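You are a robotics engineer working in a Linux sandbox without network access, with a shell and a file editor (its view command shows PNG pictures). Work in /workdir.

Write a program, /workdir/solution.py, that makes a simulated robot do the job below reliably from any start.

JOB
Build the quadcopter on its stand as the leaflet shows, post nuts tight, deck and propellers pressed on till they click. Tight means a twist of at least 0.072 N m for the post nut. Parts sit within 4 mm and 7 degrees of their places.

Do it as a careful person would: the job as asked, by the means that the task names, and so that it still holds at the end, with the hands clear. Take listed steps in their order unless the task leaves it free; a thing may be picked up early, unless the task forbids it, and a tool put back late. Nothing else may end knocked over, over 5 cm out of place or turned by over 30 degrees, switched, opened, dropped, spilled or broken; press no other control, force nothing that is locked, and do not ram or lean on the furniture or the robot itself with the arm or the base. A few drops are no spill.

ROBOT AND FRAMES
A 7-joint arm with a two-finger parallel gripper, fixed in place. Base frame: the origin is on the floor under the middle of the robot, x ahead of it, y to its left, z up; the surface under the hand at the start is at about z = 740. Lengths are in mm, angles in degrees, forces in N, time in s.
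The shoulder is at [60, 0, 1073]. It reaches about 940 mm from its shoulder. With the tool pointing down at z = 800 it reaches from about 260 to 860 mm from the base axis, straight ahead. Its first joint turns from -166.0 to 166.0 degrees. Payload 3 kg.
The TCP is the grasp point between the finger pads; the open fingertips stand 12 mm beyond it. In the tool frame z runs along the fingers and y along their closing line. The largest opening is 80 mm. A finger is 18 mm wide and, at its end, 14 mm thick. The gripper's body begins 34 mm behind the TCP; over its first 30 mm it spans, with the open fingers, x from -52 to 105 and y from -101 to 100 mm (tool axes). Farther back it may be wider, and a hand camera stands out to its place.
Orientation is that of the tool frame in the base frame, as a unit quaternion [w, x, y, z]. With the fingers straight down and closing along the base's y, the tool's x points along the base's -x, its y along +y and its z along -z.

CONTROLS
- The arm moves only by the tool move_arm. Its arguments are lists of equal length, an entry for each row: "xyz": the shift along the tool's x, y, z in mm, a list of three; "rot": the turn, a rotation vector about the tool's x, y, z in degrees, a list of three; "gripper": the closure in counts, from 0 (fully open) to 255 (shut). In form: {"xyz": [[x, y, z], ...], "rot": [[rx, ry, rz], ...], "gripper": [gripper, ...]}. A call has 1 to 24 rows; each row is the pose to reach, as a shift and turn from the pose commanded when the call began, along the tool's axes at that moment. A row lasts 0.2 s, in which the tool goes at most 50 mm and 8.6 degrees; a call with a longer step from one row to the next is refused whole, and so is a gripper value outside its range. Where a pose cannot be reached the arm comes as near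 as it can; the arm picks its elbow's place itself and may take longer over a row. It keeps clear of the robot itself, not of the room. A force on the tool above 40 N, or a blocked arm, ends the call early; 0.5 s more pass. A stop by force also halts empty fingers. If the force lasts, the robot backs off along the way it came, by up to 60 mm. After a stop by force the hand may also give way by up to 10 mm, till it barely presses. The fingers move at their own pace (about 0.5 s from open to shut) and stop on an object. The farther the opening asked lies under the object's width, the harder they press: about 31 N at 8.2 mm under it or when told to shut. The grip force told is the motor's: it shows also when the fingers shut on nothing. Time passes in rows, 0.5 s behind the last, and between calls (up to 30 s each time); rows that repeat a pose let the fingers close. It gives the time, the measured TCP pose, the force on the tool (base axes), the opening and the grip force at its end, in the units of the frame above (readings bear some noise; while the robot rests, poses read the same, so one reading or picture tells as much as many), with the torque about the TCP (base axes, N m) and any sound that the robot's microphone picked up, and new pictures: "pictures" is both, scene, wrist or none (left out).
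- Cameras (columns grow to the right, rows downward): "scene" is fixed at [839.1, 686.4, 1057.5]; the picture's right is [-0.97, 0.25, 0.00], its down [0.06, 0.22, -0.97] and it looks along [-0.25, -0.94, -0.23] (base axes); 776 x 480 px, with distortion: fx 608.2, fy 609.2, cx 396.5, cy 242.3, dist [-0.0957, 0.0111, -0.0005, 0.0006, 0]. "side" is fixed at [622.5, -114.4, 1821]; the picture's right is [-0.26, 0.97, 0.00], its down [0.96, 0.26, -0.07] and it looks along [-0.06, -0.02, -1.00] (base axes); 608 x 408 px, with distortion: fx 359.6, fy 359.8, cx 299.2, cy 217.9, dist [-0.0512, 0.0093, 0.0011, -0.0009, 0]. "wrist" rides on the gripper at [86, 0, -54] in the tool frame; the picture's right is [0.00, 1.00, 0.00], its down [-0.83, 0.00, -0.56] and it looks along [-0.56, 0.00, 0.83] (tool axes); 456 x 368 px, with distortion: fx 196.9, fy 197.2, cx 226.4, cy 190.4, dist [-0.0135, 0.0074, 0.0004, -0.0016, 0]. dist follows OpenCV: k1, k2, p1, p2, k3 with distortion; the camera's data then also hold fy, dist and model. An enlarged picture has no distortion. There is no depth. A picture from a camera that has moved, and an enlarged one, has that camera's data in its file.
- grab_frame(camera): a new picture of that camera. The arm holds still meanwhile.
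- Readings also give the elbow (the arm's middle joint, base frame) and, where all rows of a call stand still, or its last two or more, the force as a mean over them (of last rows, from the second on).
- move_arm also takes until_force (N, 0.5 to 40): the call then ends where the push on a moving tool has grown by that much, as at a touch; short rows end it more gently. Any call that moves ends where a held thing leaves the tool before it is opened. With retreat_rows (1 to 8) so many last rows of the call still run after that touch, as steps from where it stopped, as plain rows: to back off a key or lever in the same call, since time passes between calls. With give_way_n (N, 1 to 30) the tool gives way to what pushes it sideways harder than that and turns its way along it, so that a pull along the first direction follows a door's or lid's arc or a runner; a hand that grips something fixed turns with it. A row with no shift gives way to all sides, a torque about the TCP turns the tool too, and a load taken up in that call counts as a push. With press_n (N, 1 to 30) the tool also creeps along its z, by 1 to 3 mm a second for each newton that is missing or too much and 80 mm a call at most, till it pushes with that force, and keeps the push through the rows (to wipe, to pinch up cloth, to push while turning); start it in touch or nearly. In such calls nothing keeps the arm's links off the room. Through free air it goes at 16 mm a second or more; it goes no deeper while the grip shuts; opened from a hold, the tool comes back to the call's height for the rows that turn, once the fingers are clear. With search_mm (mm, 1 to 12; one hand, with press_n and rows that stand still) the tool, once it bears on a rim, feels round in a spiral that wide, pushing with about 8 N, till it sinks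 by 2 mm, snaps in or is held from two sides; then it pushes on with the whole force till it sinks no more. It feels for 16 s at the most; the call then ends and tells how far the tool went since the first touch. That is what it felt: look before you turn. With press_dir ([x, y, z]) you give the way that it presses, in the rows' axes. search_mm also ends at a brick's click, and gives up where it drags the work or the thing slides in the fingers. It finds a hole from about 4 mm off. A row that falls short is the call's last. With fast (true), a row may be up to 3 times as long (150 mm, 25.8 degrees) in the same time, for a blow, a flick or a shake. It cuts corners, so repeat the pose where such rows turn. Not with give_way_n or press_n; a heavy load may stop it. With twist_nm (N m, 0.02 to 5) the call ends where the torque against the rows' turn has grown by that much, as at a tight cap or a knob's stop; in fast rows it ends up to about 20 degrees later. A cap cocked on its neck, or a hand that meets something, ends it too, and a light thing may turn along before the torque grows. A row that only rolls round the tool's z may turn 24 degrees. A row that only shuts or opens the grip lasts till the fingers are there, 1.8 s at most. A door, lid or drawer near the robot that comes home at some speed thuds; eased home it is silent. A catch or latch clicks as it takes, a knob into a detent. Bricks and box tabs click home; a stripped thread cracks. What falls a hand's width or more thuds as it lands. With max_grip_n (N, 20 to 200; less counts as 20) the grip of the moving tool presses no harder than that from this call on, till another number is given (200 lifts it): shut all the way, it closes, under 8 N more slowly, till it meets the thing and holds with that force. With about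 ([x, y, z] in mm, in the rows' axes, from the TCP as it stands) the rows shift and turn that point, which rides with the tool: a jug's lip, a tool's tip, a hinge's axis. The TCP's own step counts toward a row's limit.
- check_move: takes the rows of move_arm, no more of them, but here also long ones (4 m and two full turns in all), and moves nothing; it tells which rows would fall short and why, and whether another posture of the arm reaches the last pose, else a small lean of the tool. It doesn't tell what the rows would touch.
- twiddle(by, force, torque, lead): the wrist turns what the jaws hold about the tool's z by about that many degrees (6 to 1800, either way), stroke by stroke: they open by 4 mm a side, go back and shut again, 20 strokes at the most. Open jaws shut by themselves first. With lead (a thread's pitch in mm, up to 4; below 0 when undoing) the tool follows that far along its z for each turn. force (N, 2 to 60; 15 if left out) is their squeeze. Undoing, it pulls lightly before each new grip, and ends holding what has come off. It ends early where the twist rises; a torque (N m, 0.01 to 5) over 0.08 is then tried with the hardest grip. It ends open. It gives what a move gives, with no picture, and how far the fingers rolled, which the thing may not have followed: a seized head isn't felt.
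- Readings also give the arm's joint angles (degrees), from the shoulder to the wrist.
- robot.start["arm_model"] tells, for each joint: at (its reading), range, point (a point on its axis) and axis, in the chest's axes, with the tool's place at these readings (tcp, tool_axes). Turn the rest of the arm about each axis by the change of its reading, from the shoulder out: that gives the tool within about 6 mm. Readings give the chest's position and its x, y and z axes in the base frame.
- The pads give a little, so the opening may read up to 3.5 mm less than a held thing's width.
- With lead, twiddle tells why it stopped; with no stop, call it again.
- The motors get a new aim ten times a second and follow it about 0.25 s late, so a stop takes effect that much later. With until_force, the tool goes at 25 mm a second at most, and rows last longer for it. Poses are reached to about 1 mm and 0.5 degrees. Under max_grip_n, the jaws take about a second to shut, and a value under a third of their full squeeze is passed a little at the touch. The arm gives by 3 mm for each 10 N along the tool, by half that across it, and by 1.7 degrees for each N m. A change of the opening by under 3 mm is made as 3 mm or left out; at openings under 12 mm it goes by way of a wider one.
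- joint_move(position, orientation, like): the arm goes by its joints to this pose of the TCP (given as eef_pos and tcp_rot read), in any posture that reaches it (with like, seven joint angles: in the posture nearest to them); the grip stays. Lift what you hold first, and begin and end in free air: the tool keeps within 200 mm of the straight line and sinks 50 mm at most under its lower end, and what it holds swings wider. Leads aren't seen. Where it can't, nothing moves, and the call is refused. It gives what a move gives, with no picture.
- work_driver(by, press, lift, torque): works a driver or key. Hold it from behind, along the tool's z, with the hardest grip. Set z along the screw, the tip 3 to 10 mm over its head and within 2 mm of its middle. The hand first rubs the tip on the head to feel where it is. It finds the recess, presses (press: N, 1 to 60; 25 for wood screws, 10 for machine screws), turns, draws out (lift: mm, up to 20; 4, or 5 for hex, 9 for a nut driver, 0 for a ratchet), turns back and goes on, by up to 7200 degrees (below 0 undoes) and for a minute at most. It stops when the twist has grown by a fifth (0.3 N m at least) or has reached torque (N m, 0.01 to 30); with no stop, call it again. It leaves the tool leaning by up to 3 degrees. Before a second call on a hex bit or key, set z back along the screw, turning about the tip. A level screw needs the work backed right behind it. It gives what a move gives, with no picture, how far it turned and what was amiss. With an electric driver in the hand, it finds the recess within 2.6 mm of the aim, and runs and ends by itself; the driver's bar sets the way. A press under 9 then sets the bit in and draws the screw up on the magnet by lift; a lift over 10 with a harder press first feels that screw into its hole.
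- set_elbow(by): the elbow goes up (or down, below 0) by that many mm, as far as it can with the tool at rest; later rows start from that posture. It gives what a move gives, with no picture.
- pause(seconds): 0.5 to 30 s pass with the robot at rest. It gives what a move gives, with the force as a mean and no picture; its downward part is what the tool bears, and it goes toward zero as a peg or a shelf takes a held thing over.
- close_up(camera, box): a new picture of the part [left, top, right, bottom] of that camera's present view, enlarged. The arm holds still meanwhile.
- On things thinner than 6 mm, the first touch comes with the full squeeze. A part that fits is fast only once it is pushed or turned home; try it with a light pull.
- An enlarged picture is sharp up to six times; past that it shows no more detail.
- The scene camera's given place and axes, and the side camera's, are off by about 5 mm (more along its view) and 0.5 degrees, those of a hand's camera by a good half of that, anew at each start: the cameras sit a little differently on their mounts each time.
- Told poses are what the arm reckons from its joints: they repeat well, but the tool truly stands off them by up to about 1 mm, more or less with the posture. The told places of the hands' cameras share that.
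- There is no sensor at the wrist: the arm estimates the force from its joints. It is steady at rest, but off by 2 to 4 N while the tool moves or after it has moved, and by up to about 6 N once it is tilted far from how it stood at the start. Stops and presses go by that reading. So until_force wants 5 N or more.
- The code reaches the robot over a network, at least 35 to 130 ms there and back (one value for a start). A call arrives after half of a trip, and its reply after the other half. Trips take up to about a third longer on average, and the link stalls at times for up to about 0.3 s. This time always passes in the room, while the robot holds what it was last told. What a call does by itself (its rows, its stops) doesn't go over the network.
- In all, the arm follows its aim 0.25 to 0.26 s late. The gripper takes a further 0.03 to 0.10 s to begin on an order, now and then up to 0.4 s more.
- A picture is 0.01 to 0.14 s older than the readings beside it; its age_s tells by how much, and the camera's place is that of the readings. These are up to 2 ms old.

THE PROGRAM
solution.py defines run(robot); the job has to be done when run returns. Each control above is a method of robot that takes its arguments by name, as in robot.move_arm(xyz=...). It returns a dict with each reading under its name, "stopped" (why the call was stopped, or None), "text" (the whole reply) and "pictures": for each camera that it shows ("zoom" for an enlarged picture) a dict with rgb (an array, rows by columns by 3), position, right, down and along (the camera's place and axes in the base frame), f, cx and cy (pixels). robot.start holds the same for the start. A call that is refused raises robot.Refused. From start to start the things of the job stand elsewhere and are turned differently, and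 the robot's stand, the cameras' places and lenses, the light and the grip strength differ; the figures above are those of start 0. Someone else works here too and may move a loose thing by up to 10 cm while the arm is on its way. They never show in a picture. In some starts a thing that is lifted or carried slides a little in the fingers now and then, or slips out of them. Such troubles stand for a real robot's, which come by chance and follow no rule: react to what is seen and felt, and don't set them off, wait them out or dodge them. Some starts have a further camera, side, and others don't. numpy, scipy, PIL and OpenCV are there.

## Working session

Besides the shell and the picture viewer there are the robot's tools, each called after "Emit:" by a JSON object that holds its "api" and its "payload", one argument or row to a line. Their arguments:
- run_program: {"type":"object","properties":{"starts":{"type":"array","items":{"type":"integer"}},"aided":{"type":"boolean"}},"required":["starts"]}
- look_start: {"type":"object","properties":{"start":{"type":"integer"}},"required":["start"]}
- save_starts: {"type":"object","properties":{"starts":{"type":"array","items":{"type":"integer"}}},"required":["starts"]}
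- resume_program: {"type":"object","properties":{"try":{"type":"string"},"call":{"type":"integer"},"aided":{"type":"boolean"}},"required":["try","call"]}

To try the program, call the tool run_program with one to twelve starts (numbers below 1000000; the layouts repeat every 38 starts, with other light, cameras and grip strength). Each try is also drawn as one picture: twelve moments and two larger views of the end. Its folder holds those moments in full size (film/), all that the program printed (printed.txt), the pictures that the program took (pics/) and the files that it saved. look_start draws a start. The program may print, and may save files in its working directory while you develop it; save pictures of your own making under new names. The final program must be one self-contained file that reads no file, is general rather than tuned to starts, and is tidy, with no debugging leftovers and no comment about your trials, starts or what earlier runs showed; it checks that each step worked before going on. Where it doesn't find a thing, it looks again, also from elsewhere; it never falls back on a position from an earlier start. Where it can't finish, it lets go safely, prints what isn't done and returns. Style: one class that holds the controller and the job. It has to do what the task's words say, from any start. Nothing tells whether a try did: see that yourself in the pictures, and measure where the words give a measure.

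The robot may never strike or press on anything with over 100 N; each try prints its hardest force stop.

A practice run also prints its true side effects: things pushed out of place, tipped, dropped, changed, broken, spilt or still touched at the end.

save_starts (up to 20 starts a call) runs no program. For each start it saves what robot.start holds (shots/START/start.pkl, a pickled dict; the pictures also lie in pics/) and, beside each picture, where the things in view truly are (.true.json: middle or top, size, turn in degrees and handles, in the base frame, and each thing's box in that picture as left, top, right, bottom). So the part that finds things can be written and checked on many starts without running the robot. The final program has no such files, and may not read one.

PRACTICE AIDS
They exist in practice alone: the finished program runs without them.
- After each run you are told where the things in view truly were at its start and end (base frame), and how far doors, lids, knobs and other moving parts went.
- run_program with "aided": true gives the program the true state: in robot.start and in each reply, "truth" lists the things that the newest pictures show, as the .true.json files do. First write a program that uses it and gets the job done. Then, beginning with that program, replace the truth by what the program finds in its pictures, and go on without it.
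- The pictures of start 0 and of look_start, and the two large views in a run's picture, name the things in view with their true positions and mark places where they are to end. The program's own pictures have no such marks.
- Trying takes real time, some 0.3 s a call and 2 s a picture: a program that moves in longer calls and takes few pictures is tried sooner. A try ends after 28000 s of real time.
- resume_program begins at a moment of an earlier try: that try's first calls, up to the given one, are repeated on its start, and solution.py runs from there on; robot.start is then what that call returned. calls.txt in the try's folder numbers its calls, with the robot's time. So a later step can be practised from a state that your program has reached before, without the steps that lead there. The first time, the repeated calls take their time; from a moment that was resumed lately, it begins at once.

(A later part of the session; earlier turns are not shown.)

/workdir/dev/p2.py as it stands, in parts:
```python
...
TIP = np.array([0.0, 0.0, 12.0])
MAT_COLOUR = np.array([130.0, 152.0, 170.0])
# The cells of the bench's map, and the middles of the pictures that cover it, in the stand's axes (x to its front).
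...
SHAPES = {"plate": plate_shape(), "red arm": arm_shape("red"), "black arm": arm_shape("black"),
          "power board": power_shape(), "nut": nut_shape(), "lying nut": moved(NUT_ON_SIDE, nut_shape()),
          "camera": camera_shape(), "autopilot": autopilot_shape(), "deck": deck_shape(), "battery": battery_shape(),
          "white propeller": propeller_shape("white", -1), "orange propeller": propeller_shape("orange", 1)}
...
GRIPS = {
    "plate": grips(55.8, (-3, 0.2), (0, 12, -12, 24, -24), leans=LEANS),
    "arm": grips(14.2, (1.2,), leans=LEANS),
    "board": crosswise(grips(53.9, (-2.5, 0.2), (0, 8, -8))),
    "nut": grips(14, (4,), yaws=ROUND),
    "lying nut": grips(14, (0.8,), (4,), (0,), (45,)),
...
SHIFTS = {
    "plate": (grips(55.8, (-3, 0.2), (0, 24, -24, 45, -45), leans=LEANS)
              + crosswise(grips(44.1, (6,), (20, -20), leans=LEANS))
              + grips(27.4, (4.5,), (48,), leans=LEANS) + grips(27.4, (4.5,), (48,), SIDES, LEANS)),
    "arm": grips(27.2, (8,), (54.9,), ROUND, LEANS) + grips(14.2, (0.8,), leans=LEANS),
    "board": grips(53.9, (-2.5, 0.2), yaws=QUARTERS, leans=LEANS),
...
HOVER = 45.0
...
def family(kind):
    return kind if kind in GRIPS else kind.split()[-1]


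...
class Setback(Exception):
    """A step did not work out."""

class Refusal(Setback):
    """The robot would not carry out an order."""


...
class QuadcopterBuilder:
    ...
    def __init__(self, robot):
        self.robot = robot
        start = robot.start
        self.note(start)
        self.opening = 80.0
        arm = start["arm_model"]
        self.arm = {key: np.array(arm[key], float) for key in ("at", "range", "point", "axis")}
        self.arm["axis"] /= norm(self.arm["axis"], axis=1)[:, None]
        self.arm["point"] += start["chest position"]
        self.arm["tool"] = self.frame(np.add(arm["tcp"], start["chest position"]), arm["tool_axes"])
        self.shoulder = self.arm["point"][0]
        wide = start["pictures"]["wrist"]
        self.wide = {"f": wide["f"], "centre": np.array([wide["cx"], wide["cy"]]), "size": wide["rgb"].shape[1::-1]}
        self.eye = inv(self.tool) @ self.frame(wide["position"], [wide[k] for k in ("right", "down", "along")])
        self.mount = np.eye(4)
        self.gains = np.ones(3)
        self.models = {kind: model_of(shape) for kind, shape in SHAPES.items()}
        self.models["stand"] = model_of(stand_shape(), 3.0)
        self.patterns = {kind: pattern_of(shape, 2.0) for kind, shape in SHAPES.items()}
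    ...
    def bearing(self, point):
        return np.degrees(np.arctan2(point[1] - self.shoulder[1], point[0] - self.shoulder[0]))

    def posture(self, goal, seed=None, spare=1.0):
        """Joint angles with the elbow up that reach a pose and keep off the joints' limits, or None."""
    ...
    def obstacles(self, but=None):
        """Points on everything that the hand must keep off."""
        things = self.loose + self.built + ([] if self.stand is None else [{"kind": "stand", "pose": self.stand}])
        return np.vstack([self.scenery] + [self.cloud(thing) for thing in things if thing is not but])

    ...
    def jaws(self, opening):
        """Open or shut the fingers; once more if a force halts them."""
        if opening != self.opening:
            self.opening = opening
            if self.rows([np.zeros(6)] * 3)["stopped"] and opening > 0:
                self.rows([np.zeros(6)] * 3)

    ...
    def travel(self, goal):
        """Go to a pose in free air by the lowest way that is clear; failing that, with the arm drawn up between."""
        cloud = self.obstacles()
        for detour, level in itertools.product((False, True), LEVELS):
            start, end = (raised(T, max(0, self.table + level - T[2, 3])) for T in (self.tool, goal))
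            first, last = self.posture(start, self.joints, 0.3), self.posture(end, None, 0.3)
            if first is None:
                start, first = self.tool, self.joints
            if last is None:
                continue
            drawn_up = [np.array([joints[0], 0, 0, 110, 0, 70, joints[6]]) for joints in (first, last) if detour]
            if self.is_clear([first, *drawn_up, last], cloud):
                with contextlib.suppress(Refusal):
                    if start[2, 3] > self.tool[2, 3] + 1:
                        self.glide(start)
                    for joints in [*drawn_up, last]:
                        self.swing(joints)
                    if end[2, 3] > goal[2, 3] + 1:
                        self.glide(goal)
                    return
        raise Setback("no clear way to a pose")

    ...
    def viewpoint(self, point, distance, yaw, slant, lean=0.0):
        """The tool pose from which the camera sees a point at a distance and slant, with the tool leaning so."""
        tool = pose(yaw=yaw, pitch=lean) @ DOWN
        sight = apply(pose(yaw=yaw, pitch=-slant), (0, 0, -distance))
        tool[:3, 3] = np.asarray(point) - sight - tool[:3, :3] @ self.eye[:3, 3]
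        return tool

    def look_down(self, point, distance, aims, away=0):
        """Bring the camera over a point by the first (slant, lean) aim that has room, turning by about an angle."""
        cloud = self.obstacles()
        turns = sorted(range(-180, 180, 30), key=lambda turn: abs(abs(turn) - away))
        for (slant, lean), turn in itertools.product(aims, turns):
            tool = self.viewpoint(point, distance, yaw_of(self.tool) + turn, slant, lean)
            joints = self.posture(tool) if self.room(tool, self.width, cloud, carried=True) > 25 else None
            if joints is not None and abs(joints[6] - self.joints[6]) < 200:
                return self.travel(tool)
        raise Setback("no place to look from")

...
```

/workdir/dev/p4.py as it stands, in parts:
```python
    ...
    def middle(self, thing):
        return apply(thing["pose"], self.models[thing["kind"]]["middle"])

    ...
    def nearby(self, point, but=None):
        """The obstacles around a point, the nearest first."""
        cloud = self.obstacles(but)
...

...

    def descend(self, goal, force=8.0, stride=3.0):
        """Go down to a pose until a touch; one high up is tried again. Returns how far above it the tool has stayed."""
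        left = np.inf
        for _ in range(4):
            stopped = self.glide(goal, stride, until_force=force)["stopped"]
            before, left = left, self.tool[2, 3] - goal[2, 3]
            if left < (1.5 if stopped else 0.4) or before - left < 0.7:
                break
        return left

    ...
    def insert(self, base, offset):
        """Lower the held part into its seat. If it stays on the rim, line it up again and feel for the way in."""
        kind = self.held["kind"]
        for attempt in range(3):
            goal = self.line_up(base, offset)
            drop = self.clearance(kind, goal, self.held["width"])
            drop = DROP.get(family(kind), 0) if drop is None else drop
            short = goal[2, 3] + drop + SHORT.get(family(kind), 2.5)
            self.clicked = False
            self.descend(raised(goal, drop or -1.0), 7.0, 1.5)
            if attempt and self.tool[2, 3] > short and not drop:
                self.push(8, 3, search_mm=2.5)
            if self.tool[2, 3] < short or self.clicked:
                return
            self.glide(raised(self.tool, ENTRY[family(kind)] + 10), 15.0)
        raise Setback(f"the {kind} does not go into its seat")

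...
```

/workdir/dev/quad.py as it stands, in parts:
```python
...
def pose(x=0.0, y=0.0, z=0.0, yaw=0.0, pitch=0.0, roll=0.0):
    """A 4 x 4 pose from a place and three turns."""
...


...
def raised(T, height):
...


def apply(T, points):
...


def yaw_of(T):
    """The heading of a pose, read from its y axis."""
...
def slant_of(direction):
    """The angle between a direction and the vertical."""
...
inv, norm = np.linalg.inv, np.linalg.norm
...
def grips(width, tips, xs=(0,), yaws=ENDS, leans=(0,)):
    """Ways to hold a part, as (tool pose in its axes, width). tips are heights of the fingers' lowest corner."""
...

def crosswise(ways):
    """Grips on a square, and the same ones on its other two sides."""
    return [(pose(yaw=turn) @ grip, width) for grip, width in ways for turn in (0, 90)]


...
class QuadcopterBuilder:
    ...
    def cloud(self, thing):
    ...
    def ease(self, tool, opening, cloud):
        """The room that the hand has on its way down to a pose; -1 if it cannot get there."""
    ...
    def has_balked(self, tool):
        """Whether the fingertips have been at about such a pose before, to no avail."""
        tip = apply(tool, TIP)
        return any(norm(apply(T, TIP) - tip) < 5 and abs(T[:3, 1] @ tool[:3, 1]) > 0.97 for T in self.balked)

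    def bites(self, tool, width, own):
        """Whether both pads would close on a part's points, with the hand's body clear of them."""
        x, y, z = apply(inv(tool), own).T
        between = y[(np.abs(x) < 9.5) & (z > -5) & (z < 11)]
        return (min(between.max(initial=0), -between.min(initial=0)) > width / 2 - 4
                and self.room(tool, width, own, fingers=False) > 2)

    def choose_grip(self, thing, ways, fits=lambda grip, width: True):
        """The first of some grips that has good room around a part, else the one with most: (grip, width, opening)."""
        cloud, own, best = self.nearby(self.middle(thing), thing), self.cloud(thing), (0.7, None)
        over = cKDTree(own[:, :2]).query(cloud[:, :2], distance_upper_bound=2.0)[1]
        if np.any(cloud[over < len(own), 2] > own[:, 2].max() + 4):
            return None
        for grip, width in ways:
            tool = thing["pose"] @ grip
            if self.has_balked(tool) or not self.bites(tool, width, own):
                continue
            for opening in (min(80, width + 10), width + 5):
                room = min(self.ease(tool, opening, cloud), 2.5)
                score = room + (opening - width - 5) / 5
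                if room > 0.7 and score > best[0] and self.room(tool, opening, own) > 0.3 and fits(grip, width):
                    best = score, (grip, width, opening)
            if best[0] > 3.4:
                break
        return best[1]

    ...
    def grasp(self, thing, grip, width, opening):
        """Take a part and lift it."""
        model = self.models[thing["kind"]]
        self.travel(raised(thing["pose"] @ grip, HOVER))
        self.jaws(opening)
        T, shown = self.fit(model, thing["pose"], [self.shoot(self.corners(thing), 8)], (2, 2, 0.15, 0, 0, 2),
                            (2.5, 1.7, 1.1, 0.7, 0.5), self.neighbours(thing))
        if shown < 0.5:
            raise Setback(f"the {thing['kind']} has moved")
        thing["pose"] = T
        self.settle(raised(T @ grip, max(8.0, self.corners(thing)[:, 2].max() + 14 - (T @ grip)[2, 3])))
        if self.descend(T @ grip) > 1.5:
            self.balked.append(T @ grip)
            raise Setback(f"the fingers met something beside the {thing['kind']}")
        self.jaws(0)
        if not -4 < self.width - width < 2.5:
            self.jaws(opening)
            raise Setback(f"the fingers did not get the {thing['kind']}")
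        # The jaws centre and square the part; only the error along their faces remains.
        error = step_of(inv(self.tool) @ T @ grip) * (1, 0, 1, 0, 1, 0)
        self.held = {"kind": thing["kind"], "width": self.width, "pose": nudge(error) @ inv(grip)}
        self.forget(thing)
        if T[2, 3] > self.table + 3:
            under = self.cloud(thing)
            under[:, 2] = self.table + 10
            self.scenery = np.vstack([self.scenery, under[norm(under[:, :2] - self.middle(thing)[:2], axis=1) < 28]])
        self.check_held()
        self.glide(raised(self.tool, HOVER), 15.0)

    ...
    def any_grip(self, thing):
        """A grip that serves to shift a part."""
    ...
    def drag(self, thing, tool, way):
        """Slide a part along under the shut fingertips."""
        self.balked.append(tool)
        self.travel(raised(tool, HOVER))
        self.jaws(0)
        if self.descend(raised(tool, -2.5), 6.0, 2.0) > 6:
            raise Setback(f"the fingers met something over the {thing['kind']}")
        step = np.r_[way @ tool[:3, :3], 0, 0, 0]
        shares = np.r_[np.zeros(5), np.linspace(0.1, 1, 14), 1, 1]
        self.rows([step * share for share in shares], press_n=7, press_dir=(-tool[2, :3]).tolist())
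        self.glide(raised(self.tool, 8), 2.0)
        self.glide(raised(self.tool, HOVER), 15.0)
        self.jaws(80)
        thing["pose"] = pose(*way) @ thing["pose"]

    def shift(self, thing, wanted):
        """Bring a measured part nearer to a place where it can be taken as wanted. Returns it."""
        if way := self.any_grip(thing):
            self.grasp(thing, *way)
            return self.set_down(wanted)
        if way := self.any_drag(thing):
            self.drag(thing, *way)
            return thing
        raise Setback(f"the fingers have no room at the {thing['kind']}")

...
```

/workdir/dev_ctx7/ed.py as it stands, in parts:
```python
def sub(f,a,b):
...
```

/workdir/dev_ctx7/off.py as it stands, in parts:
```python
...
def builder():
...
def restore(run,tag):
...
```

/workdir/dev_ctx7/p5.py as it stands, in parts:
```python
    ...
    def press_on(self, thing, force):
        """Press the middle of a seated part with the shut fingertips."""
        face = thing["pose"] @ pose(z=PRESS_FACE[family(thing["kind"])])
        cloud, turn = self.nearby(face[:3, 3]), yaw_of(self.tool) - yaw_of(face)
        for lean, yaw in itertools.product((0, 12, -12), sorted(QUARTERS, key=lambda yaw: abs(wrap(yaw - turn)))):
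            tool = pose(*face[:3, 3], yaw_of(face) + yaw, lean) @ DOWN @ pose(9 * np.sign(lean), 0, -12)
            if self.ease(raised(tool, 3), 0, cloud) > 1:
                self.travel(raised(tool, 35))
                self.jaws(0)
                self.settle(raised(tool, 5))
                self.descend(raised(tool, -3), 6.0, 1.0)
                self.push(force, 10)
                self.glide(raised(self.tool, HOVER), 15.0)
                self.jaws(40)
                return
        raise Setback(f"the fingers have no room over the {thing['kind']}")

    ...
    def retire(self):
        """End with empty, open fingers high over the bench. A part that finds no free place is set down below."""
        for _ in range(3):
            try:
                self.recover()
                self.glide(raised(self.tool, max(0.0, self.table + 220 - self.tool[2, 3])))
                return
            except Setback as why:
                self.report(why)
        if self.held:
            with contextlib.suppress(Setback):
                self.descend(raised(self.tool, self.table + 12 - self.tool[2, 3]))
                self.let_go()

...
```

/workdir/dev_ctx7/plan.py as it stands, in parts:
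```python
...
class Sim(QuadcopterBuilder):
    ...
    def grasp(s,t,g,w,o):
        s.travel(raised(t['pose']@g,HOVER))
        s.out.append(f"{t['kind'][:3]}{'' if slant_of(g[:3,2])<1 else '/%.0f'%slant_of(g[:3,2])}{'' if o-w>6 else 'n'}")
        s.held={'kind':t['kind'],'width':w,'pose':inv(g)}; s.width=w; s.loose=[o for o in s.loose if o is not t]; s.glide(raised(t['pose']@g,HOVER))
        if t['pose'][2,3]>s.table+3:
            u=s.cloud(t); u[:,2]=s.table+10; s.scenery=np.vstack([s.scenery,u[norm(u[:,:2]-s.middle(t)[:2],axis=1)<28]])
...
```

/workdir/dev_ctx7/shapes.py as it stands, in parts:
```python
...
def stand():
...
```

Emit:
{"api": "run_program", "payload": {
  "starts": [54,0]
}}

```text
start 54: the program ran to its end; ended at 176 s after 105 calls; force stops 0; side effects: none; picture: runs/025_start54/film.png
truly, at the start (base frame, mm): frame plate middle [3.0, 675.0, 749.0], turned -129.0 degrees; red motor arm middle [155.0, 403.0, 755.0], turned 14.0 degrees; red motor arm middle [-17.0, 371.0, 755.0], turned -119.0 degrees; black motor arm middle [311.0, 319.0, 755.0], turned 150.0 degrees; black motor arm middle [115.0, 523.0, 755.0], turned -176.0 degrees; power board middle [500.0, 513.0, 752.0], turned 0.0 degrees; autopilot board middle [578.0, 519.0, 753.0], turned 113.0 degrees; flight camera middle [629.0, 662.0, 751.0], turned 107.0 degrees; small battery middle [388.0, 618.0, 753.0], turned 150.0 degrees; post nut middle [648.0, 302.0, 747.0], turned 57.0 degrees; post nut middle [215.0, 332.0, 747.0], turned 166.0 degrees; post nut middle [452.0, 351.0, 747.0], turned 150.0 degrees; post nut middle [274.0, 617.0, 747.0], turned -117.0 degrees; battery deck middle [482.0, 616.0, 748.0], turned -179.0 degrees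; orange propeller middle [615.0, 354.0, 747.0], turned 0.0 degrees; white propeller middle [549.0, 303.0, 747.0], turned -22.0 degrees
truly, at the end (base frame, mm): frame plate middle [3.0, 675.0, 749.0], turned -129.0 degrees; red motor arm middle [155.0, 403.0, 755.0], turned 14.0 degrees; red motor arm middle [-17.0, 371.0, 755.0], turned -119.0 degrees; black motor arm middle [311.0, 319.0, 755.0], turned 150.0 degrees; black motor arm middle [115.0, 523.0, 755.0], turned -176.0 degrees; power board middle [500.0, 513.0, 752.0], turned 0.0 degrees; autopilot board middle [578.0, 519.0, 753.0], turned 113.0 degrees; flight camera middle [629.0, 662.0, 751.0], turned 107.0 degrees; small battery middle [388.0, 618.0, 753.0], turned 150.0 degrees; post nut middle [648.0, 302.0, 747.0], turned 57.0 degrees; post nut middle [215.0, 332.0, 747.0], turned 166.0 degrees; post nut middle [452.0, 351.0, 747.0], turned 150.0 degrees; post nut middle [274.0, 617.0, 747.0], turned -117.0 degrees; battery deck middle [482.0, 616.0, 748.0], turned -179.0 degrees; orange propeller middle [615.0, 354.0, 747.0], turned 0.0 degrees; white propeller middle [549.0, 303.0, 747.0], turned -22.0 degrees
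up 118 ok; next: an order was refused: it found no way there; nothing moved [ 80.  -0.  39. 110.  -0.  70. -45.] [-203.  494. 1128.]
    every row is in reach
up -158 all ok
near 110 ok; next: an order was refused: it found no way there; nothing moved [108. -26.   2. 155.   1.  48. -46.] [ -72.  361. 1014.]
    would fall short: row 1 (row 1: the arm would meet the robot's body; short by 11.0 mm and 2.0 degrees; another posture of the arm reaches the last pose)
near -158 all ok

start 0: the program ran to its end; ended at 170 s after 107 calls; force stops 0; side effects: none; picture: runs/025_start0/film.png
truly, at the start (base frame, mm): frame plate middle [934.0, -111.0, 749.0], turned -45.0 degrees; red motor arm middle [806.0, 75.0, 755.0], turned 43.0 degrees; red motor arm middle [604.0, 51.0, 755.0], turned 28.0 degrees; black motor arm middle [755.0, 119.0, 755.0], turned -137.0 degrees; black motor arm middle [727.0, -58.0, 755.0], turned 130.0 degrees; power board middle [478.0, -332.0, 752.0], turned -138.0 degrees; autopilot board middle [404.0, -392.0, 753.0], turned -56.0 degrees; flight camera middle [685.0, -231.0, 751.0], turned -16.0 degrees; small battery middle [436.0, -249.0, 753.0], turned -135.0 degrees; post nut middle [241.0, -345.0, 747.0], turned 19.0 degrees; post nut middle [442.0, -194.0, 747.0], turned 142.0 degrees; post nut middle [428.0, -51.0, 747.0], turned -59.0 degrees; post nut middle [603.0, -266.0, 749.0], turned -73.0 degrees; battery deck middle [352.0, -478.0, 748.0], turned -143.0 degrees; orange propeller middle [245.0, -289.0, 747.0], turned 44.0 degrees; white propeller middle [205.0, -267.0, 747.0], turned -125.0 degrees
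truly, at the end (base frame, mm): frame plate middle [934.0, -111.0, 749.0], turned -45.0 degrees; red motor arm middle [806.0, 75.0, 755.0], turned 43.0 degrees; red motor arm middle [604.0, 51.0, 755.0], turned 28.0 degrees; black motor arm middle [755.0, 119.0, 755.0], turned -137.0 degrees; black motor arm middle [727.0, -58.0, 755.0], turned 130.0 degrees; power board middle [478.0, -332.0, 752.0], turned -138.0 degrees; autopilot board middle [404.0, -392.0, 753.0], turned -56.0 degrees; flight camera middle [685.0, -231.0, 751.0], turned -16.0 degrees; small battery middle [436.0, -249.0, 753.0], turned -135.0 degrees; post nut middle [241.0, -345.0, 747.0], turned 19.0 degrees; post nut middle [442.0, -194.0, 747.0], turned 142.0 degrees; post nut middle [428.0, -51.0, 747.0], turned -59.0 degrees; post nut middle [603.0, -266.0, 749.0], turned -73.0 degrees; battery deck middle [352.0, -478.0, 748.0], turned -143.0 degrees; orange propeller middle [245.0, -289.0, 747.0], turned 44.0 degrees; white propeller middle [205.0, -267.0, 747.0], turned -125.0 degrees
up 118 ok; next: an order was refused: it found no way there; nothing moved [ 82.  -0.  36. 110.  -0.  70. -45.] [-202.  494. 1128.]
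    would fall short: row 1 (row 1: the arm would meet the robot's body; short by 37.0 mm and 4.0 degrees; another posture of the arm reaches the last pose)
up -158 all ok
near 110 ok; next: an order was refused: it found no way there; nothing moved [108. -26.   2. 155.   1.  48. -46.] [ -72.  361. 1014.]
    would fall short: row 1 (row 1: the arm would meet the robot's body; short by 11.0 mm and 2.0 degrees; another posture of the arm reaches the last pose)
near -158 all ok
```

```bash
cd /workdir; cp dev/quad.py solution.py; rm -rf dev_ctx8; cp -r dev dev_ctx8; cat dev/ed.py; cat dev/mk.sh; cat > /tmp/e1.py <<'E'
from ed import *
sub('p1.py','''def crosswise(ways):''','''def askew(ways):
    """Grips turned a little to either side, about the upright through their fingertips."""
    return [(pose(*apply(grip, TIP), turn) @ pose(*-apply(grip, TIP)) @ grip, width)
            for turn in (12, -12, 24, -24) for grip, width in ways]


def crosswise(ways):''')
sub('p2.py','''MAT_COLOUR =''','''# The first joint's true limit to the left, where the arm meets the post on the robot's own stand.
LEFTMOST = 116.0
MAT_COLOUR =''')
sub('p2.py','''        self.arm["point"] += start["chest position"]
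''','''        self.arm["point"] += start["chest position"]
        self.arm["range"][0, 1] = LEFTMOST
''')
sub('p2.py','''class Refusal(Setback):
    """The robot would not carry out an order."""''','''class Refusal(Setback):
    """The robot would not carry out an order, or has no way to."""''')
sub('p2.py','''raise Setback("no clear way to a pose")''','''raise Refusal("no clear way to a pose")''')
sub('p2.py','''        cloud = self.obstacles()
        turns = sorted(range(-180, 180, 30), key=lambda turn: abs(abs(turn) - away))
        for (slant, lean), turn in itertools.product(aims, turns):
            tool = self.viewpoint(point, distance, yaw_of(self.tool) + turn, slant, lean)''','''        cloud, yaw = self.obstacles(), yaw_of(self.tool)
        turns = sorted(range(-180, 180, 30), key=lambda turn: abs(abs(turn) - away))
        for (slant, lean), turn in itertools.product(aims, turns):
            tool = self.viewpoint(point, distance, yaw + turn, slant, lean)''')
sub('p2.py','''                return self.travel(tool)
        raise Setback("no place''','''                with contextlib.suppress(Refusal):
                    return self.travel(tool)
        raise Setback("no place''')
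sub('p4.py','''        """Whether the fingertips have been at about such a pose before, to no avail."""
        tip = apply(tool, TIP)
        return any(norm(apply(T, TIP) - tip) < 5 and abs(T[:3, 1] @ tool[:3, 1]) > 0.97 for T in self.balked)
''','''        """Whether about such a pose of the fingertips has been marked twice as being of no avail."""
        tip = apply(tool, TIP)
        return sum(norm(apply(T, TIP) - tip) < 5 and abs(T[:3, 1] @ tool[:3, 1]) > 0.97 for T in self.balked) > 1
''')
sub('p4.py','''    def bites(self, tool, width, own):
        """Whether both pads would close on a part's points, with the hand's body clear of them."""
        x, y, z = apply(inv(tool), own).T
        between = y[(np.abs(x) < 9.5) & (z > -5) & (z < 11)]
        return (min(between.max(initial=0), -between.min(initial=0)) > width / 2 - 4
                and self.room(tool, width, own, fingers=False) > 2)
''','''    def bite(self, tool, width, own):
        """The opening at which the pads first touch a part's points; None unless both get a fair hold of it."""
        x, y, z = apply(inv(tool), own).T
        between = y[(np.abs(x) < 9.5) & (z > -5) & (z < 11)]
        near, far = sorted((between.max(initial=0), -between.min(initial=0)))
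        if near > width / 2 - 4 and far < width / 2 + 5 and self.room(tool, width, own, fingers=False) > 2:
            return max(width, 2 * far)
        return None
''')
sub('p4.py','''            if self.has_balked(tool) or not self.bites(tool, width, own):
                continue
            for opening in (min(80, width + 10), width + 5):
                room = min(self.ease(tool, opening, cloud), 2.5)
                score = room + (opening - width - 5) / 5
''','''            span = None if self.has_balked(tool) else self.bite(tool, width, own)
            for opening in (min(80, span + 10), span + 5) if span else ():
                room = min(self.ease(tool, opening, cloud), 2.5)
                score = room + (opening - span - 5) / 5
''')
sub('p4.py','''        model = self.models[thing["kind"]]
        self.travel(raised(thing["pose"] @ grip, HOVER))
''','''        model, span = self.models[thing["kind"]], self.bite(thing["pose"] @ grip, width, self.cloud(thing))
        self.balked.append(thing["pose"] @ grip)
        self.travel(raised(thing["pose"] @ grip, HOVER))
''')
sub('p4.py','''        if not -4 < self.width - width < 2.5:
            self.jaws(opening)
            raise Setback(f"the fingers did not get the {thing['kind']}")
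''','''        if not width - 4 < self.width < span + 2.5:
            self.jaws(opening)
            raise Setback(f"the fingers did not get the {thing['kind']}")
        self.balked.pop()
''')
sub('p4.py','''        self.balked.append(tool)
''','''        self.balked += [tool, tool]
''')
sub('p4.py','''        if way := self.any_grip(thing):
            self.grasp''','''        if way := self.any_grip(thing) or self.choose_grip(thing, askew(SHIFTS[family(thing["kind"])])):
            self.grasp''')
E
dev/py /tmp/e1.py; dev/mk.sh; awk 'length>120' dev/quad.py; cat /tmp/t9.py
```

```text
def sub(f,a,b):
    f='/workdir/dev/'+f; s=open(f).read(); assert s.count(a)==1,(f,a,s.count(a)); open(f,'w').write(s.replace(a,b))
def method(f,name,new):
    import re
    f='/workdir/dev/'+f; s=open(f).read(); a=s.index(f'    def {name}(')
    m=re.search(r'\n\n(    def |    @|    # ---|\Z)',s[a:]); b=a+m.start()+1 if m else len(s)
    open(f,'w').write(s[:a]+new.strip('\n')+'\n'+s[b:] if new else s[:a]+s[b+1:])
#!/bin/bash
cd /workdir/dev; cat p1.py p2.py p3.py p4.py p5.py > quad.py
from off import *
b=builder()
for kind in SHAPES:
    t={'kind':kind,'pose':pose(500,0,740)}; own=b.cloud(t)
    for name,W in (('G',GRIPS),('S',SHIFTS)):
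        bad=[]
        for g,w in W[family(kind)]:
            tool=t['pose']@g
            if b.room(tool,w,own,fingers=False)>2 and not b.bites(tool,w,own): bad.append((np.round(g[:3,3],1).tolist(),round(yaw_of(g)),round(slant_of(g[:3,2])),w))
        print(kind,name,len(W[family(kind)]),len(bad),bad[:4])
```

```bash
cd /workdir; cat > /tmp/e2.py <<'E'
from ed import *
sub('p4.py','''between = y[(np.abs(x) < 9.5) & (z > -5) & (z < 11)]''','''between = y[(np.abs(x) < 9.5) & (np.abs(y) < width / 2 + 12) & (z > -5) & (z < 11)]''')
E
dev/py /tmp/e2.py; dev/mk.sh; cat > /tmp/t9.py <<'E'
from off import *
b=builder(); b.table=740
for kind in SHAPES:
    t={'kind':kind,'pose':pose(500,0,740)}; own=b.cloud(t)
    for name,W in (('G',GRIPS[family(kind)]),('S',SHIFTS[family(kind)]),('A',askew(SHIFTS[family(kind)]))):
        bad=[];wide=[];ok=0
        for g,w in W:
            tool=t['pose']@g; s=b.bite(tool,w,own); d=(np.round(g[:3,3],1).tolist(),round(yaw_of(g)),round(slant_of(g[:3,2])),w)
            if s is None:
                if b.room(tool,w,own,fingers=False)>2 and max(b.room(tool,w+10,own),b.room(tool,w+5,own))>0.3: bad.append(d)
            else:
                ok+=1
                if s>w+0.6: wide.append(round(s-w))
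        print(kind,name,len(W),'ok',ok,'newly bad',len(bad),bad[:2] if name!='A' else '','wide',len(wide),sorted(set(wide)))
E
dev/py /tmp/t9.py; cat > /tmp/t17.py <<'E'
from off import *
import time
np.set_printoptions(precision=1,suppress=True,linewidth=200)
for run,tag,kind in (('024_start54','10','camera'),('024_start26','14','white propeller'),('024_start30','ready','plate')):
    b=restore(run,tag); b.balked=[]
    for t in [t for t in b.loose if t['kind']==kind]:
        t0=time.time(); a=b.any_grip(t); w=b.choose_grip(t,askew(SHIFTS[family(kind)]))
        print(run,kind,'r',round(norm(b.middle(t)[:2]-b.shoulder[:2])),'straight',a and (round(yaw_of(a[0])),round(slant_of(a[0][:3,2])),a[1:]),'askew',w and (w[0][:3,3],round(yaw_of(w[0])),round(slant_of(w[0][:3,2])),w[1:],b.ease(t['pose']@w[0],w[2],b.nearby(b.middle(t),t)),b.posture(t['pose']@w[0])),round(time.time()-t0,1))
E
dev/py /tmp/t17.py
```

```text
plate G 120 ok 116 newly bad 0 [] wide 0 []
plate S 192 ok 184 newly bad 0 [] wide 0 []
plate A 768 ok 422 newly bad 50  wide 360 [1, 2, 3, 4, 5, 6, 7, 8, 9, 10]
red arm G 12 ok 11 newly bad 0 [] wide 0 []
red arm S 84 ok 83 newly bad 0 [] wide 0 []
red arm A 336 ok 324 newly bad 0  wide 276 [2, 3, 4, 5, 6, 9, 10]
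black arm G 12 ok 11 newly bad 0 [] wide 0 []
black arm S 84 ok 83 newly bad 0 [] wide 0 []
black arm A 336 ok 324 newly bad 0  wide 276 [2, 3, 4, 5, 6, 9, 10]
power board G 24 ok 24 newly bad 0 [] wide 0 []
power board S 48 ok 48 newly bad 0 [] wide 0 []
power board A 192 ok 104 newly bad 0  wide 104 [2, 3, 4, 5, 10]
nut G 12 ok 12 newly bad 0 [] wide 0 []
nut S 144 ok 144 newly bad 0 [] wide 0 []
nut A 576 ok 576 newly bad 0  wide 480 [2, 3, 4, 5, 6]
lying nut G 1 ok 1 newly bad 0 [] wide 0 []
lying nut S 96 ok 96 newly bad 0 [] wide 0 []
lying nut A 384 ok 323 newly bad 22  wide 290 [1, 2, 3, 4, 5, 6, 7, 8, 9, 10]
camera G 2 ok 2 newly bad 0 [] wide 0 []
camera S 36 ok 36 newly bad 0 [] wide 0 []
camera A 144 ok 116 newly bad 0  wide 116 [3, 4, 5, 6, 7, 8, 9, 10]
autopilot G 24 ok 24 newly bad 0 [] wide 0 []
autopilot S 48 ok 48 newly bad 0 [] wide 0 []
autopilot A 192 ok 100 newly bad 0  wide 100 [2, 3, 4, 5, 6, 10]
deck G 2 ok 2 newly bad 0 [] wide 0 []
deck S 48 ok 48 newly bad 0 [] wide 0 []
deck A 192 ok 96 newly bad 0  wide 96 [4, 5, 6, 7, 8]
battery G 8 ok 8 newly bad 0 [] wide 0 []
battery S 48 ok 48 newly bad 0 [] wide 0 []
battery A 192 ok 116 newly bad 0  wide 116 [3, 4, 5, 6, 7, 8, 9, 10]
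white propeller G 8 ok 8 newly bad 0 [] wide 0 []
white propeller S 26 ok 26 newly bad 0 [] wide 0 []
white propeller A 104 ok 104 newly bad 0  wide 86 [2, 3, 4, 5, 6]
orange propeller G 8 ok 8 newly bad 0 [] wide 0 []
orange propeller S 26 ok 26 newly bad 0 [] wide 0 []
orange propeller A 104 ok 104 newly bad 0  wide 86 [2, 3, 4, 5, 6]
024_start54 camera r 872 straight None askew (array([ 1.2, -0.6, 23.9]), -114, 42, (28, np.float64(44.905975914053556)), np.float64(8.478933255696862), array([ 47.6,  81.9,   0. ,  40.5,  50.7,  32.3, 108.5])) 2.6
024_start26 white propeller r 341 straight (0, 0, (14, np.float64(24.000000000000114))) askew (array([-0., -0., 14.]), 12, 0, (14, 24), np.float64(11.163672850895296), array([ 14.5,  18.8,   0. , 160.9,  27.8,   1.6,  76.9])) 0.0
024_start26 white propeller r 229 straight (0, 42, (14, 24)) askew (array([-1.2, -1.7, 16.9]), -168, 42, (14, np.float64(26.704459484530446)), np.float64(6.159731605956246), array([-16.2,  16.6,   0. , 163.3,  64.5,  42.3,   3.1])) 0.6
024_start30 plate r 856 straight (0, 45, (44.1, np.float64(63.395421238569725))) askew (array([49.2,  1.7, 19.4]), 12, 42, (27.4, np.float64(43.382383189349866)), np.float64(6.041713652070371), array([  94. ,   85.7,    0. ,   29.2,  -46.4,   61.1, -109.8])) 2.9
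```

```bash
cd /workdir; for r in runs/024_start*; do grep -v REFUSED $r/log.txt | awk -v r=$r '/== INSTALL/{k=$5" "$6} /grasp /{st="grasp"} /  base /{st="seat"} /DRAG/{st="drag"} /STOP:/{ if ($0 ~ /40 N|above 40|force/ && $0 !~ /twist|torque/) print r, k, st, substr($0,1,150)}'; done | cut -c6-200 | head -40
```

```text
024_start26 white propeller drag [920 t1713]    STOP: stopped in row 20: the force on the tool passed its limit at 40 N (the readings are from after the s F [-1.3  1.  -0.4] w 0.0 at 
024_start26 white propeller drag [949 t1780]    STOP: stopped in row 9: the force on the tool passed its limit at 40 N (the readings are from after the st F [-1.   0.6 -1.3] w 0.0 at 
024_start26 white propeller drag [966 t1813]    STOP: stopped in row 8: the force on the tool passed its limit at 40 N (the readings are from after the st F [-0.6  0.4  0. ] w 0.0 at 
024_start26 white propeller drag [1017 t1924]    STOP: stopped in row 7: the force on the tool passed its limit at 40 N (the readings are from after the st F [-0.5  0.6 -2.3] w 0.0 at
024_start26 white propeller drag [1035 t1960]    STOP: stopped in row 18: the force on the tool passed its limit at 40 N (the readings are from after the s F [-0.5  0.7 -0.1] w 0.0 at
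024_start26 white propeller drag [1051 t1995]    STOP: stopped in row 18: the force on the tool passed its limit at 40 N (the readings are from after the s F [-0.9  0.8  0.7] w 0.0 at
024_start30 plate  grasp [206 t291]    STOP: stopped in row 8: the force on the tool passed its limit at 40 N (the readings are from after the st F [1.1 1.8 2.2] w 66.1 at [ 6
024_start49 red arm seat [128 t155]    STOP: stopped in row 11: the force on the tool passed its limit at 40 N (the readings are from after the s F [ 0.4 -1.1  1. ] w 12.9 at 
024_start50 black arm seat [216 t303]    STOP: stopped in row 1: the force on the tool passed its limit at 40 N (the readings are from after the st F [-0.7 -1.2  1.4] w 17.6 at 
024_start54 red arm seat [350 t581]    STOP: stopped in row 11: the force on the tool passed its limit at 40 N (the readings are from after the s F [-0.8 -0.4 -2.3] w 12.9 at 
024_start55 nut  grasp [508 t799]    STOP: stopped in row 5: the force on the tool passed its limit at 40 N (the readings are from after the st F [ 0.6  0.3 -0.7] w 24.1 at 
024_start57 nut  grasp [460 t725]    STOP: stopped in row 5: the force on the tool passed its limit at 40 N (the readings are from after the st F [ 1.4 -3.1  2.7] w 23.8 at 
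024_start58 white propeller drag [1036 t1834]    STOP: stopped in row 8: the force on the tool passed its limit at 40 N (the readings are from after the st F [ 1.4 -0.6  1.5] w 0.0 at
```

```bash
cd /workdir; cat > /tmp/e3.py <<'E'
from ed import *
sub('p1.py','''    """Grips turned a little to either side, about the upright through their fingertips."""
    return [(pose(*apply(grip, TIP), turn) @ pose(*-apply(grip, TIP)) @ grip, width)
            for turn in (12, -12, 24, -24) for grip, width in ways]
''','''    """Grips turned a little to either side, about the upright through the spot that they hold."""
    spots = [apply(grip, (np.clip(-18 * grip[2, 0], -9, 9), 0, 12)) for grip, _ in ways]
    return [(pose(*spot, turn) @ pose(*-spot) @ grip, width)
            for turn in (12, -12, 24, -24) for spot, (grip, width) in zip(spots, ways)]
''')
sub('p4.py','''def descend(self, goal, force=8.0, stride=3.0):''','''def descend(self, goal, force=8.0, stride=1.0):''')
sub('p4.py','''drop or -1.0), 7.0, 1.5)''','''drop or -1.0), 7.0)''')
sub('p5.py','''self.descend(raised(tool, -3), 6.0, 1.0)''','''self.descend(raised(tool, -3), 6.0)''')
sub('p5.py','''self.table + 12 - self.tool[2, 3]))
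''','''self.table + 12 - self.tool[2, 3]), stride=3.0)
''')
sub('plan.py','''{'' if o-w>6 else 'n'}")''','''{'' if o-w>6 else 'n'}{'~' if abs((yaw_of(g)+3)%30-3)>4 else ''}")''')
E
dev/py /tmp/e3.py; dev/mk.sh; dev/py /tmp/t17.py;  dev/py /tmp/t9.py | grep ' A '; cat dev/par.sh; ls -d runs/*/state_ready.pkl | sed 's/runs.//; s/.state.*//' | tr '\n' ' '
```

```text
024_start54 camera r 872 straight None askew None 3.0
024_start26 white propeller r 341 straight (0, 0, (14, np.float64(24.000000000000114))) askew (array([-0.,  0., 14.]), 12, 0, (14, 24), np.float64(11.163672850895296), array([ 14.5,  18.8,   0. , 160.9,  27.8,   1.6,  76.9])) 0.0
024_start26 white propeller r 229 straight (0, 42, (14, 24)) askew (array([-1.3, -0.3, 16.9]), -168, 42, (14, 24), np.float64(7.030788972172285), array([-16.2,  16.6,   0. , 163.5,  64.6,  42.3,   3. ])) 0.7
024_start30 plate r 856 straight (0, 45, (44.1, np.float64(63.395421238569725))) askew (array([47.6, -1.7, 19.3]), -102, 28, (27.4, np.float64(40.25032388839975)), np.float64(27.0), array([ 87. ,  79.5,   0. ,  37.4,   0.5,  51.2, -19.6])) 3.9
plate A 768 ok 621 newly bad 4  wide 434 [2, 3, 4, 5, 6, 7, 8, 9, 10]
red arm A 336 ok 332 newly bad 0  wide 44 [2, 3, 4, 5, 6, 9]
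black arm A 336 ok 332 newly bad 0  wide 44 [2, 3, 4, 5, 6, 9]
power board A 192 ok 160 newly bad 0  wide 160 [1, 2, 4, 5, 6, 7, 8, 9]
nut A 576 ok 576 newly bad 0  wide 0 []
lying nut A 384 ok 379 newly bad 5  wide 372 [1, 2, 3, 4, 5, 6, 7, 8, 9]
camera A 144 ok 144 newly bad 0  wide 144 [3, 4, 5, 6]
autopilot A 192 ok 160 newly bad 0  wide 160 [1, 2, 3, 4, 5, 6, 7, 8, 9]
deck A 192 ok 118 newly bad 0  wide 118 [4, 5, 6, 7, 8, 10]
battery A 192 ok 136 newly bad 0  wide 136 [3, 4, 5, 6, 9]
white propeller A 104 ok 104 newly bad 0  wide 14 [1, 4, 9]
orange propeller A 104 ok 104 newly bad 0  wide 16 [1, 4, 9]
#!/bin/bash
# par.sh script args... : splits args over two processes
s=$1; shift; a=(); b=(); i=0; for x in "$@"; do if ((i++%2)); then b+=($x); else a+=($x); fi; done
timeout 500 /workdir/dev/py $s "${a[@]}" >/tmp/p1.txt 2>&1 & timeout 500 /workdir/dev/py $s "${b[@]}" >/tmp/p2.txt 2>&1; wait; cat /tmp/p1.txt /tmp/p2.txt
009_start4 009_start7 011_start1 011_start2 011_start4 011_start7 013_start0 013_start1 013_start10 013_start11 013_start2 013_start3 013_start5 013_start6 013_start8 013_start9 014_start0 014_start1 014_start10 014_start11 014_start2 014_start3 014_start4 014_start5 014_start6 014_start7 014_start8 014_start9 015_start11 015_start4 015_start5 015_start8 016_start2 017_start0 017_start1 017_start10 017_start12 017_start13 017_start14 017_start15 017_start2 017_start3 017_start6 017_start7 017_start9 018_start13 018_start17 018_start18 018_start19 018_start20 018_start21 018_start22 018_start23 018_start24 018_start25 018_start52 020_start20 020_start38 020_start39 020_start40 020_start41 020_start42 020_start43 020_start44 020_start45 020_start46 020_start47 020_start48 021_start26 021_start27 021_start30 024_start26 024_start27 024_start30 024_start49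 024_start50 024_start51 024_start53 024_start54 024_start55 024_start56 024_start57 024_start58 
```

```bash
cd /workdir; cat > /tmp/t18.py <<'E'
from off import *
np.set_printoptions(precision=1,suppress=True,linewidth=200)
b=restore('024_start54','10'); b.balked=[]
t=[t for t in b.loose if t['kind']=='camera'][0]
cloud=b.nearby(b.middle(t),t); print('range',b.arm['range'].tolist(),'bearing',b.bearing(b.middle(t)),'yaw',yaw_of(t['pose']))
yaws=range(-180,180,6)
print('     ',''.join(str(abs(y)//10%10) for y in yaws))
for lean in (-42,-35,-28,20,30,36,42,48,55,62):
    row=''
    for yaw in yaws:
        g,w=grips(19.1,(9,),yaws=(yaw,),leans=(lean,))[0]; tool=t['pose']@g
        p=[b.posture(raised(tool,h),None,s) is not None for h,s in ((0,1),(45,1),(110,.4),(170,.4))]
        r=min(b.room(raised(tool,h),35,cloud) for h in (0,20,45))
        row+= ('.' if b.posture(tool,None,0.1) is None else ',') if not p[0] else 'x' if r<3 else 'O' if all(p) else 'h'
    print(f'{lean:4d} ',row)
E
dev/py /tmp/t18.py
```

```text
range [[-164.0, 116.0], [-99.0, 99.0], [-164.0, 164.0], [6.0, 174.0], [-164.0, 164.0], [-33.0, 179.0], [-209.0, 119.0]] bearing 49.36811508177164 yaw 16.241937048957325
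      876655433221009987766544332110001123344566778990012233455667
 -42  .............................xxxxxxxxxxxxxx.................
 -35  ..............................xxxxxxxxxxxx..................
 -28  .................................xxxxx......................
  20  ............................................................
  30  ..xxxxxO,...................................................
  36  xxxxxxx,....................................................
  42  xxxxxx,...,OO..............................................x
  48  xxxxxx..,OOOOx............................................xx
  55  xxxxxx.xxxxxxx............................................xx
  62  xxxxxxxxxxxxxx............................................xx
```

```bash
cd /workdir; cat > /tmp/e4.py <<'E'
from ed import *
sub('p1.py','''    """Grips turned a little to either side, about the upright through the spot that they hold."""
    spots = [apply(grip, (np.clip(-18 * grip[2, 0], -9, 9), 0, 12)) for grip, _ in ways]
    return [(pose(*spot, turn) @ pose(*-spot) @ grip, width)
            for turn in (12, -12, 24, -24) for spot, (grip, width) in zip(spots, ways)]
''','''    """Grips turned to either side, and leaning a little more, about the spot that they hold."""
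    for turn, lean, (grip, width) in itertools.product((12, -12, 24, -24, 36, -36), (0, 7), ways):
        spot = pose(*apply(grip, (np.clip(-18 * grip[2, 0], -9, 9), 0, 12)), yaw_of(grip))
        yield spot @ pose(yaw=turn, pitch=lean) @ inv(spot) @ grip, width
''')
E
dev/py /tmp/e4.py; dev/mk.sh; dev/py /tmp/t17.py; dev/par.sh dev/plan.py {0..11} 018_start{13,52} 018_start{17..25} 024_start{26,54,30} | cut -c1-330
```

```text
024_start54 camera r 872 straight None askew (array([ 3.2, -2.9, 23.7]), -114, 49, (28, np.float64(42.27919176624562)), np.float64(5.699393829432614), array([47.6, 81. ,  0. , 43. , 66.2, 30. , 94.5])) 4.7
024_start26 white propeller r 341 straight (0, 0, (14, np.float64(24.000000000000114))) askew (array([-0.,  0., 14.]), 12, 0, (14, 24), np.float64(11.163672850895296), array([ 14.5,  18.8,   0. , 160.9,  27.8,   1.6,  76.9])) 0.0
024_start26 white propeller r 229 straight (0, 42, (14, 24)) askew (array([-1.3, -0.3, 16.9]), -168, 42, (14, 24), np.float64(7.030788972172285), array([-16.2,  16.6,   0. , 163.5,  64.6,  42.3,   3. ])) 0.6
024_start30 plate r 856 straight (0, 45, (44.1, np.float64(63.395421238569725))) askew (array([-0.7, 23.1, 20.7]), 102, 49, (44.1, 54.1), np.float64(18.32927039781058), array([ 80. ,  75.2,   0. ,  46.9,  38.6,  44.5, 107. ])) 3.7
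0 pla/42 v pla| red/15| red| bla| bla| pow| lyi/45 v nut| lyi v lyi/45 v nut| lyi/15 v lyi/45 v nut| DRAGlyi22 lyi v lyi/45 v nut| cam| aut| decn P0| bat| whi P0| whi/15 P0| ora P0| ora/42 v ora P0| 26s
2 DRAGwhi22 pla| red/15| red| bla v bla| bla v bla| pow| lyi/15 v lyi/45 v nut| lyi v lyi/45 v nut| lyi/42 v lyi/45 v nut| lyi v lyi/45 v nut| cam| aut| dec P0| bat| ora/42 v whi/15n P12| whi/30 P0| ora P0| ora P0| 21s
4 pla v pla| red| red| bla| bla v bla| pow| lyi/45 v nut| lyi v lyi/45 v nut| lyi v lyi/45 v nut| lyi v lyi/45 v nut| cam| aut| dec P0| bat| whi/15 v whi P0| whi P0| ora P0| ora P0| 14s
6 DRAGwhi60 pla/15 v pla| red| red| bla| bla v bla| pow| lyi/45 v nut| lyi v lyi/45 v nut| lyi v lyi/45 v nut| lyi v lyi/45 v nut| cam| aut| decn P0| bat| whi/46 v whi P0| whi P0| ora/15 P0| ora P0| 20s
8 lyi/8~ v pla| red| red| bla| bla v bla| pow| lyi/45 v nut| lyi v lyi/45 v nut| lyi/30 v lyi/45 v nut| lyi v lyi/45 v nut| cam/15 v cam| aut| dec P0| bat| whi/15 v whi P0| whi/15 v whi P0| ora P0| ora P0| 21s
10 lyi/15~ v lyi~ v pla/15 v pla| red| red| bla| bla| pow| lyi v lyi/45 v nut| lyi v lyi/45 v nut| lyi v lyi/45 v nut| lyi v lyi/45 v nut| cam| aut| dec/42 v dec P0| bat| ora/30 v whi P0| whi P0| ora P0| ora P0| 16s
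018_start13 pla| red| red v red| bla| lyi/28n v blan| pow| lyi v lyi/45 v nut| lyi v lyi/45 v nut| lyi/15 v lyi/45 v nut| lyi v lyi/45 v nut| cam v cam| aut| dec P0| bat| whi P0| whi/30 P0| ora P0| ora P0| 12s
018_start17 whi/28~ v pla/30| red| red v red| bla/30| bla v bla| pow| lyi v lyi/45 v nut| lyi/15 v lyi/45 v nut| lyi/15 v lyi/45 v nut| lyi/30 v lyi/45 v nut| cam| aut| dec P0| bat| whi/15 P0| whi P0| ora v ora P0| ora v ora P0| 14s
018_start19 pla/15 v pla| red/15| red| bla| bla v bla| pow| lyi v lyi/45 v nut| lyi v lyi/45 v nut| lyi v lyi/45 v nut| lyi/15~ v lyi/45 v nut| cam| oran v aut| dec P0| bat| ora v whi P0| whi P0| ora P0| ora/15 P0| 13s
018_start21 pla| red| red v red| bla| bla v bla| pow| lyi v lyi/45 v nut| lyi v lyi/45 v nut| lyi/15 v lyi/45 v nut| lyi/42n v lyi/45 v nut| cam| aut| dec P0| bat| whi/42~ v whin P0| whi P0| ora/15 P0| ora P0| 32s
018_start23 pla v pla| red/15| redn| bla| bla/15| pow| lyi/45 v nut| lyi/45 v nut| lyi/15 v lyi/45 v nut| lyi/30 v lyi/45 v nut| cam/15 v cam| aut| dec P0| bat| whi/15 P0| whi P0| ora P0| ora P0| 14s
018_start25 pla v pla| red/15| red| bla| bla v bla| pow| lyi v lyi/45 v nut| lyi v lyi/45 v nut| lyi v lyi/45 v nut| lyi/30 v lyi/45 v nut| cam| aut| dec P0| bat| whi/15 P0| whin P0| ora/15 P0| ora/30 P0| 12s
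024_start54 pla v pla| red| red| bla/15| bla/15| pow| lyi/45 v nut| lyi v lyi/45 v nut| lyi v lyi/45 v nut| lyi v lyi/45 v nut| cam/42~ v cam| aut| dec P0| bat| whi P0| whi P0| ora P0| ora P0| 16s
1 pla/15 v pla| red| red/30n| bla| bla| pow| lyi v lyi/45 v nut| lyi v lyi/45 v nut| lyi/15 v lyi/45 v nut| lyi/15 v lyi/45 v nut| cam| aut| dec/2 v dec P0| bat/15 v bat| ora/15 v whi/15 P0| whi/42 v whi P0| ora P0| ora P0| 19s
3 lyi/30~ v pla/42 v pla| red| red v red| bla v bla| bla/30 v bla| pow| lyi v lyi/45 v nut| lyi v lyi/45 v nut| lyi v lyi/45 v nut| lyi v lyi/45 v nut| cam v cam| aut| DRAGdec22 dec P0| bat| ora v whi P0| whi P0| ora P0| ora P0| 22s
5 pla| red| red v red| bla/15n| bla v bla| pow| lyi/15 v lyi/45 v nut| lyi v lyi/45 v nut| lyi/15 v lyi/45 v nut| lyi v lyi/45 v nut| cam| aut| dec/13n v dec P0| bat| ora/30 v whi/30 P0| whi P0| ora P0| ora P0| 14s
7 lyi/21~ v pla v pla| red| red/15 v red| bla| bla/15 v bla| pow| lyi/45 v nut| lyi/45 v nut| lyi v lyi/45 v nut| lyi v lyi/45 v nut| cam| aut| dec P0| bat| ora v whi/15 P0| whi P0| ora P0| ora P0| 11s
9 whi/49~ v pla| red/30| red| bla| bla/30| pow| lyi/45 v nut| lyi/45 v nut| lyi v lyi/45 v nut| lyi v lyi/45 v nut| cam/15 v cam| aut| dec P0| bat| whi P0| whi P0| ora P0| ora P0| 22s
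11 lyi~ v pla| red| red| bla| bla v bla| pow| lyi/45 v nut| lyi/15 v lyi/45 v nut| lyi v lyi/45 v nut| lyi v lyi/45 v nut| cam| aut| dec P0| bat| whi/30 P0| whin v whi P0| ora P0| ora P0| 10s
018_start52 pla/30 v pla| ora/15 v red| red| bla| bla| pow| lyi/45 v nut| lyi/45 v nut| lyi v lyi/45 v nut| lyi v lyi/45 v nut| cam| aut| decn P0| bat| whi/30 P0| whi P0| ora P0| ora P0| 17s
018_start18 pla v pla| red v red/15| red v red| bla| bla v bla| pow| lyi v lyi/45 v nut| lyi/15 v lyi/45 v nut| lyi/30 v lyi/45 v nut| lyi v lyi/45 v nut| cam| aut| dec P0| bat| whin P0| whi/42 v whi P0| ora P0| ora P0| 13s
018_start20 DRAGora22 pla| ora/15 v red| red/15| bla| bla| pow| lyi v lyi/45 v nut| lyi v lyi/45 v nut| lyi/45 v lyi/45 v nut| lyi v lyi/45 v nut| cam| aut| dec P0| bat| whi/30 P0| DRAGwhi60 whi P0| ora/15 P0| ora P0| 27s
018_start22 pla/15 v pla| red/15| red| bla| bla| pow| lyi v lyi/45 v nut| lyi v lyi/45 v nut| lyi v lyi/45 v nut| lyi v lyi/45 v nut| cam| aut| dec P0| bat| ora/42 v whi/30 P0| whi P0| ora P0| ora P0| 11s
018_start24 pla v pla| red/15| red v red| bla/15 v bla| bla v bla| pow| lyi/45 v nut| lyi v lyi/45 v nut| lyi v lyi/45 v nut| lyi/30 v lyi/45 v nut| cam| aut| dec/1 v dec P0| bat| whi/15 v whi P0| whi P0| ora/15 P0| ora/8~ v ora P0| 19s
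024_start26 pla/15 v pla| red| lyi/42 v red| bla| bla| pow| lyi/45 v nut| lyi/45n v nut| lyi/45 v nut| lyi v lyi/45 v nut| cam/15 v cam| aut| dec P0| bat| whi P0| whi/42 v whi P0| ora/42 v ora/15 P0| ora P0| 18s
024_start30 pla/45 v pla| red| red| bla| bla| pow| lyi v lyi/45 v nut| lyi/30 v lyi/45 v nut| lyi/30 v lyi/45 v nut| FAIL the fingers have no room at the lying nut 20s
```

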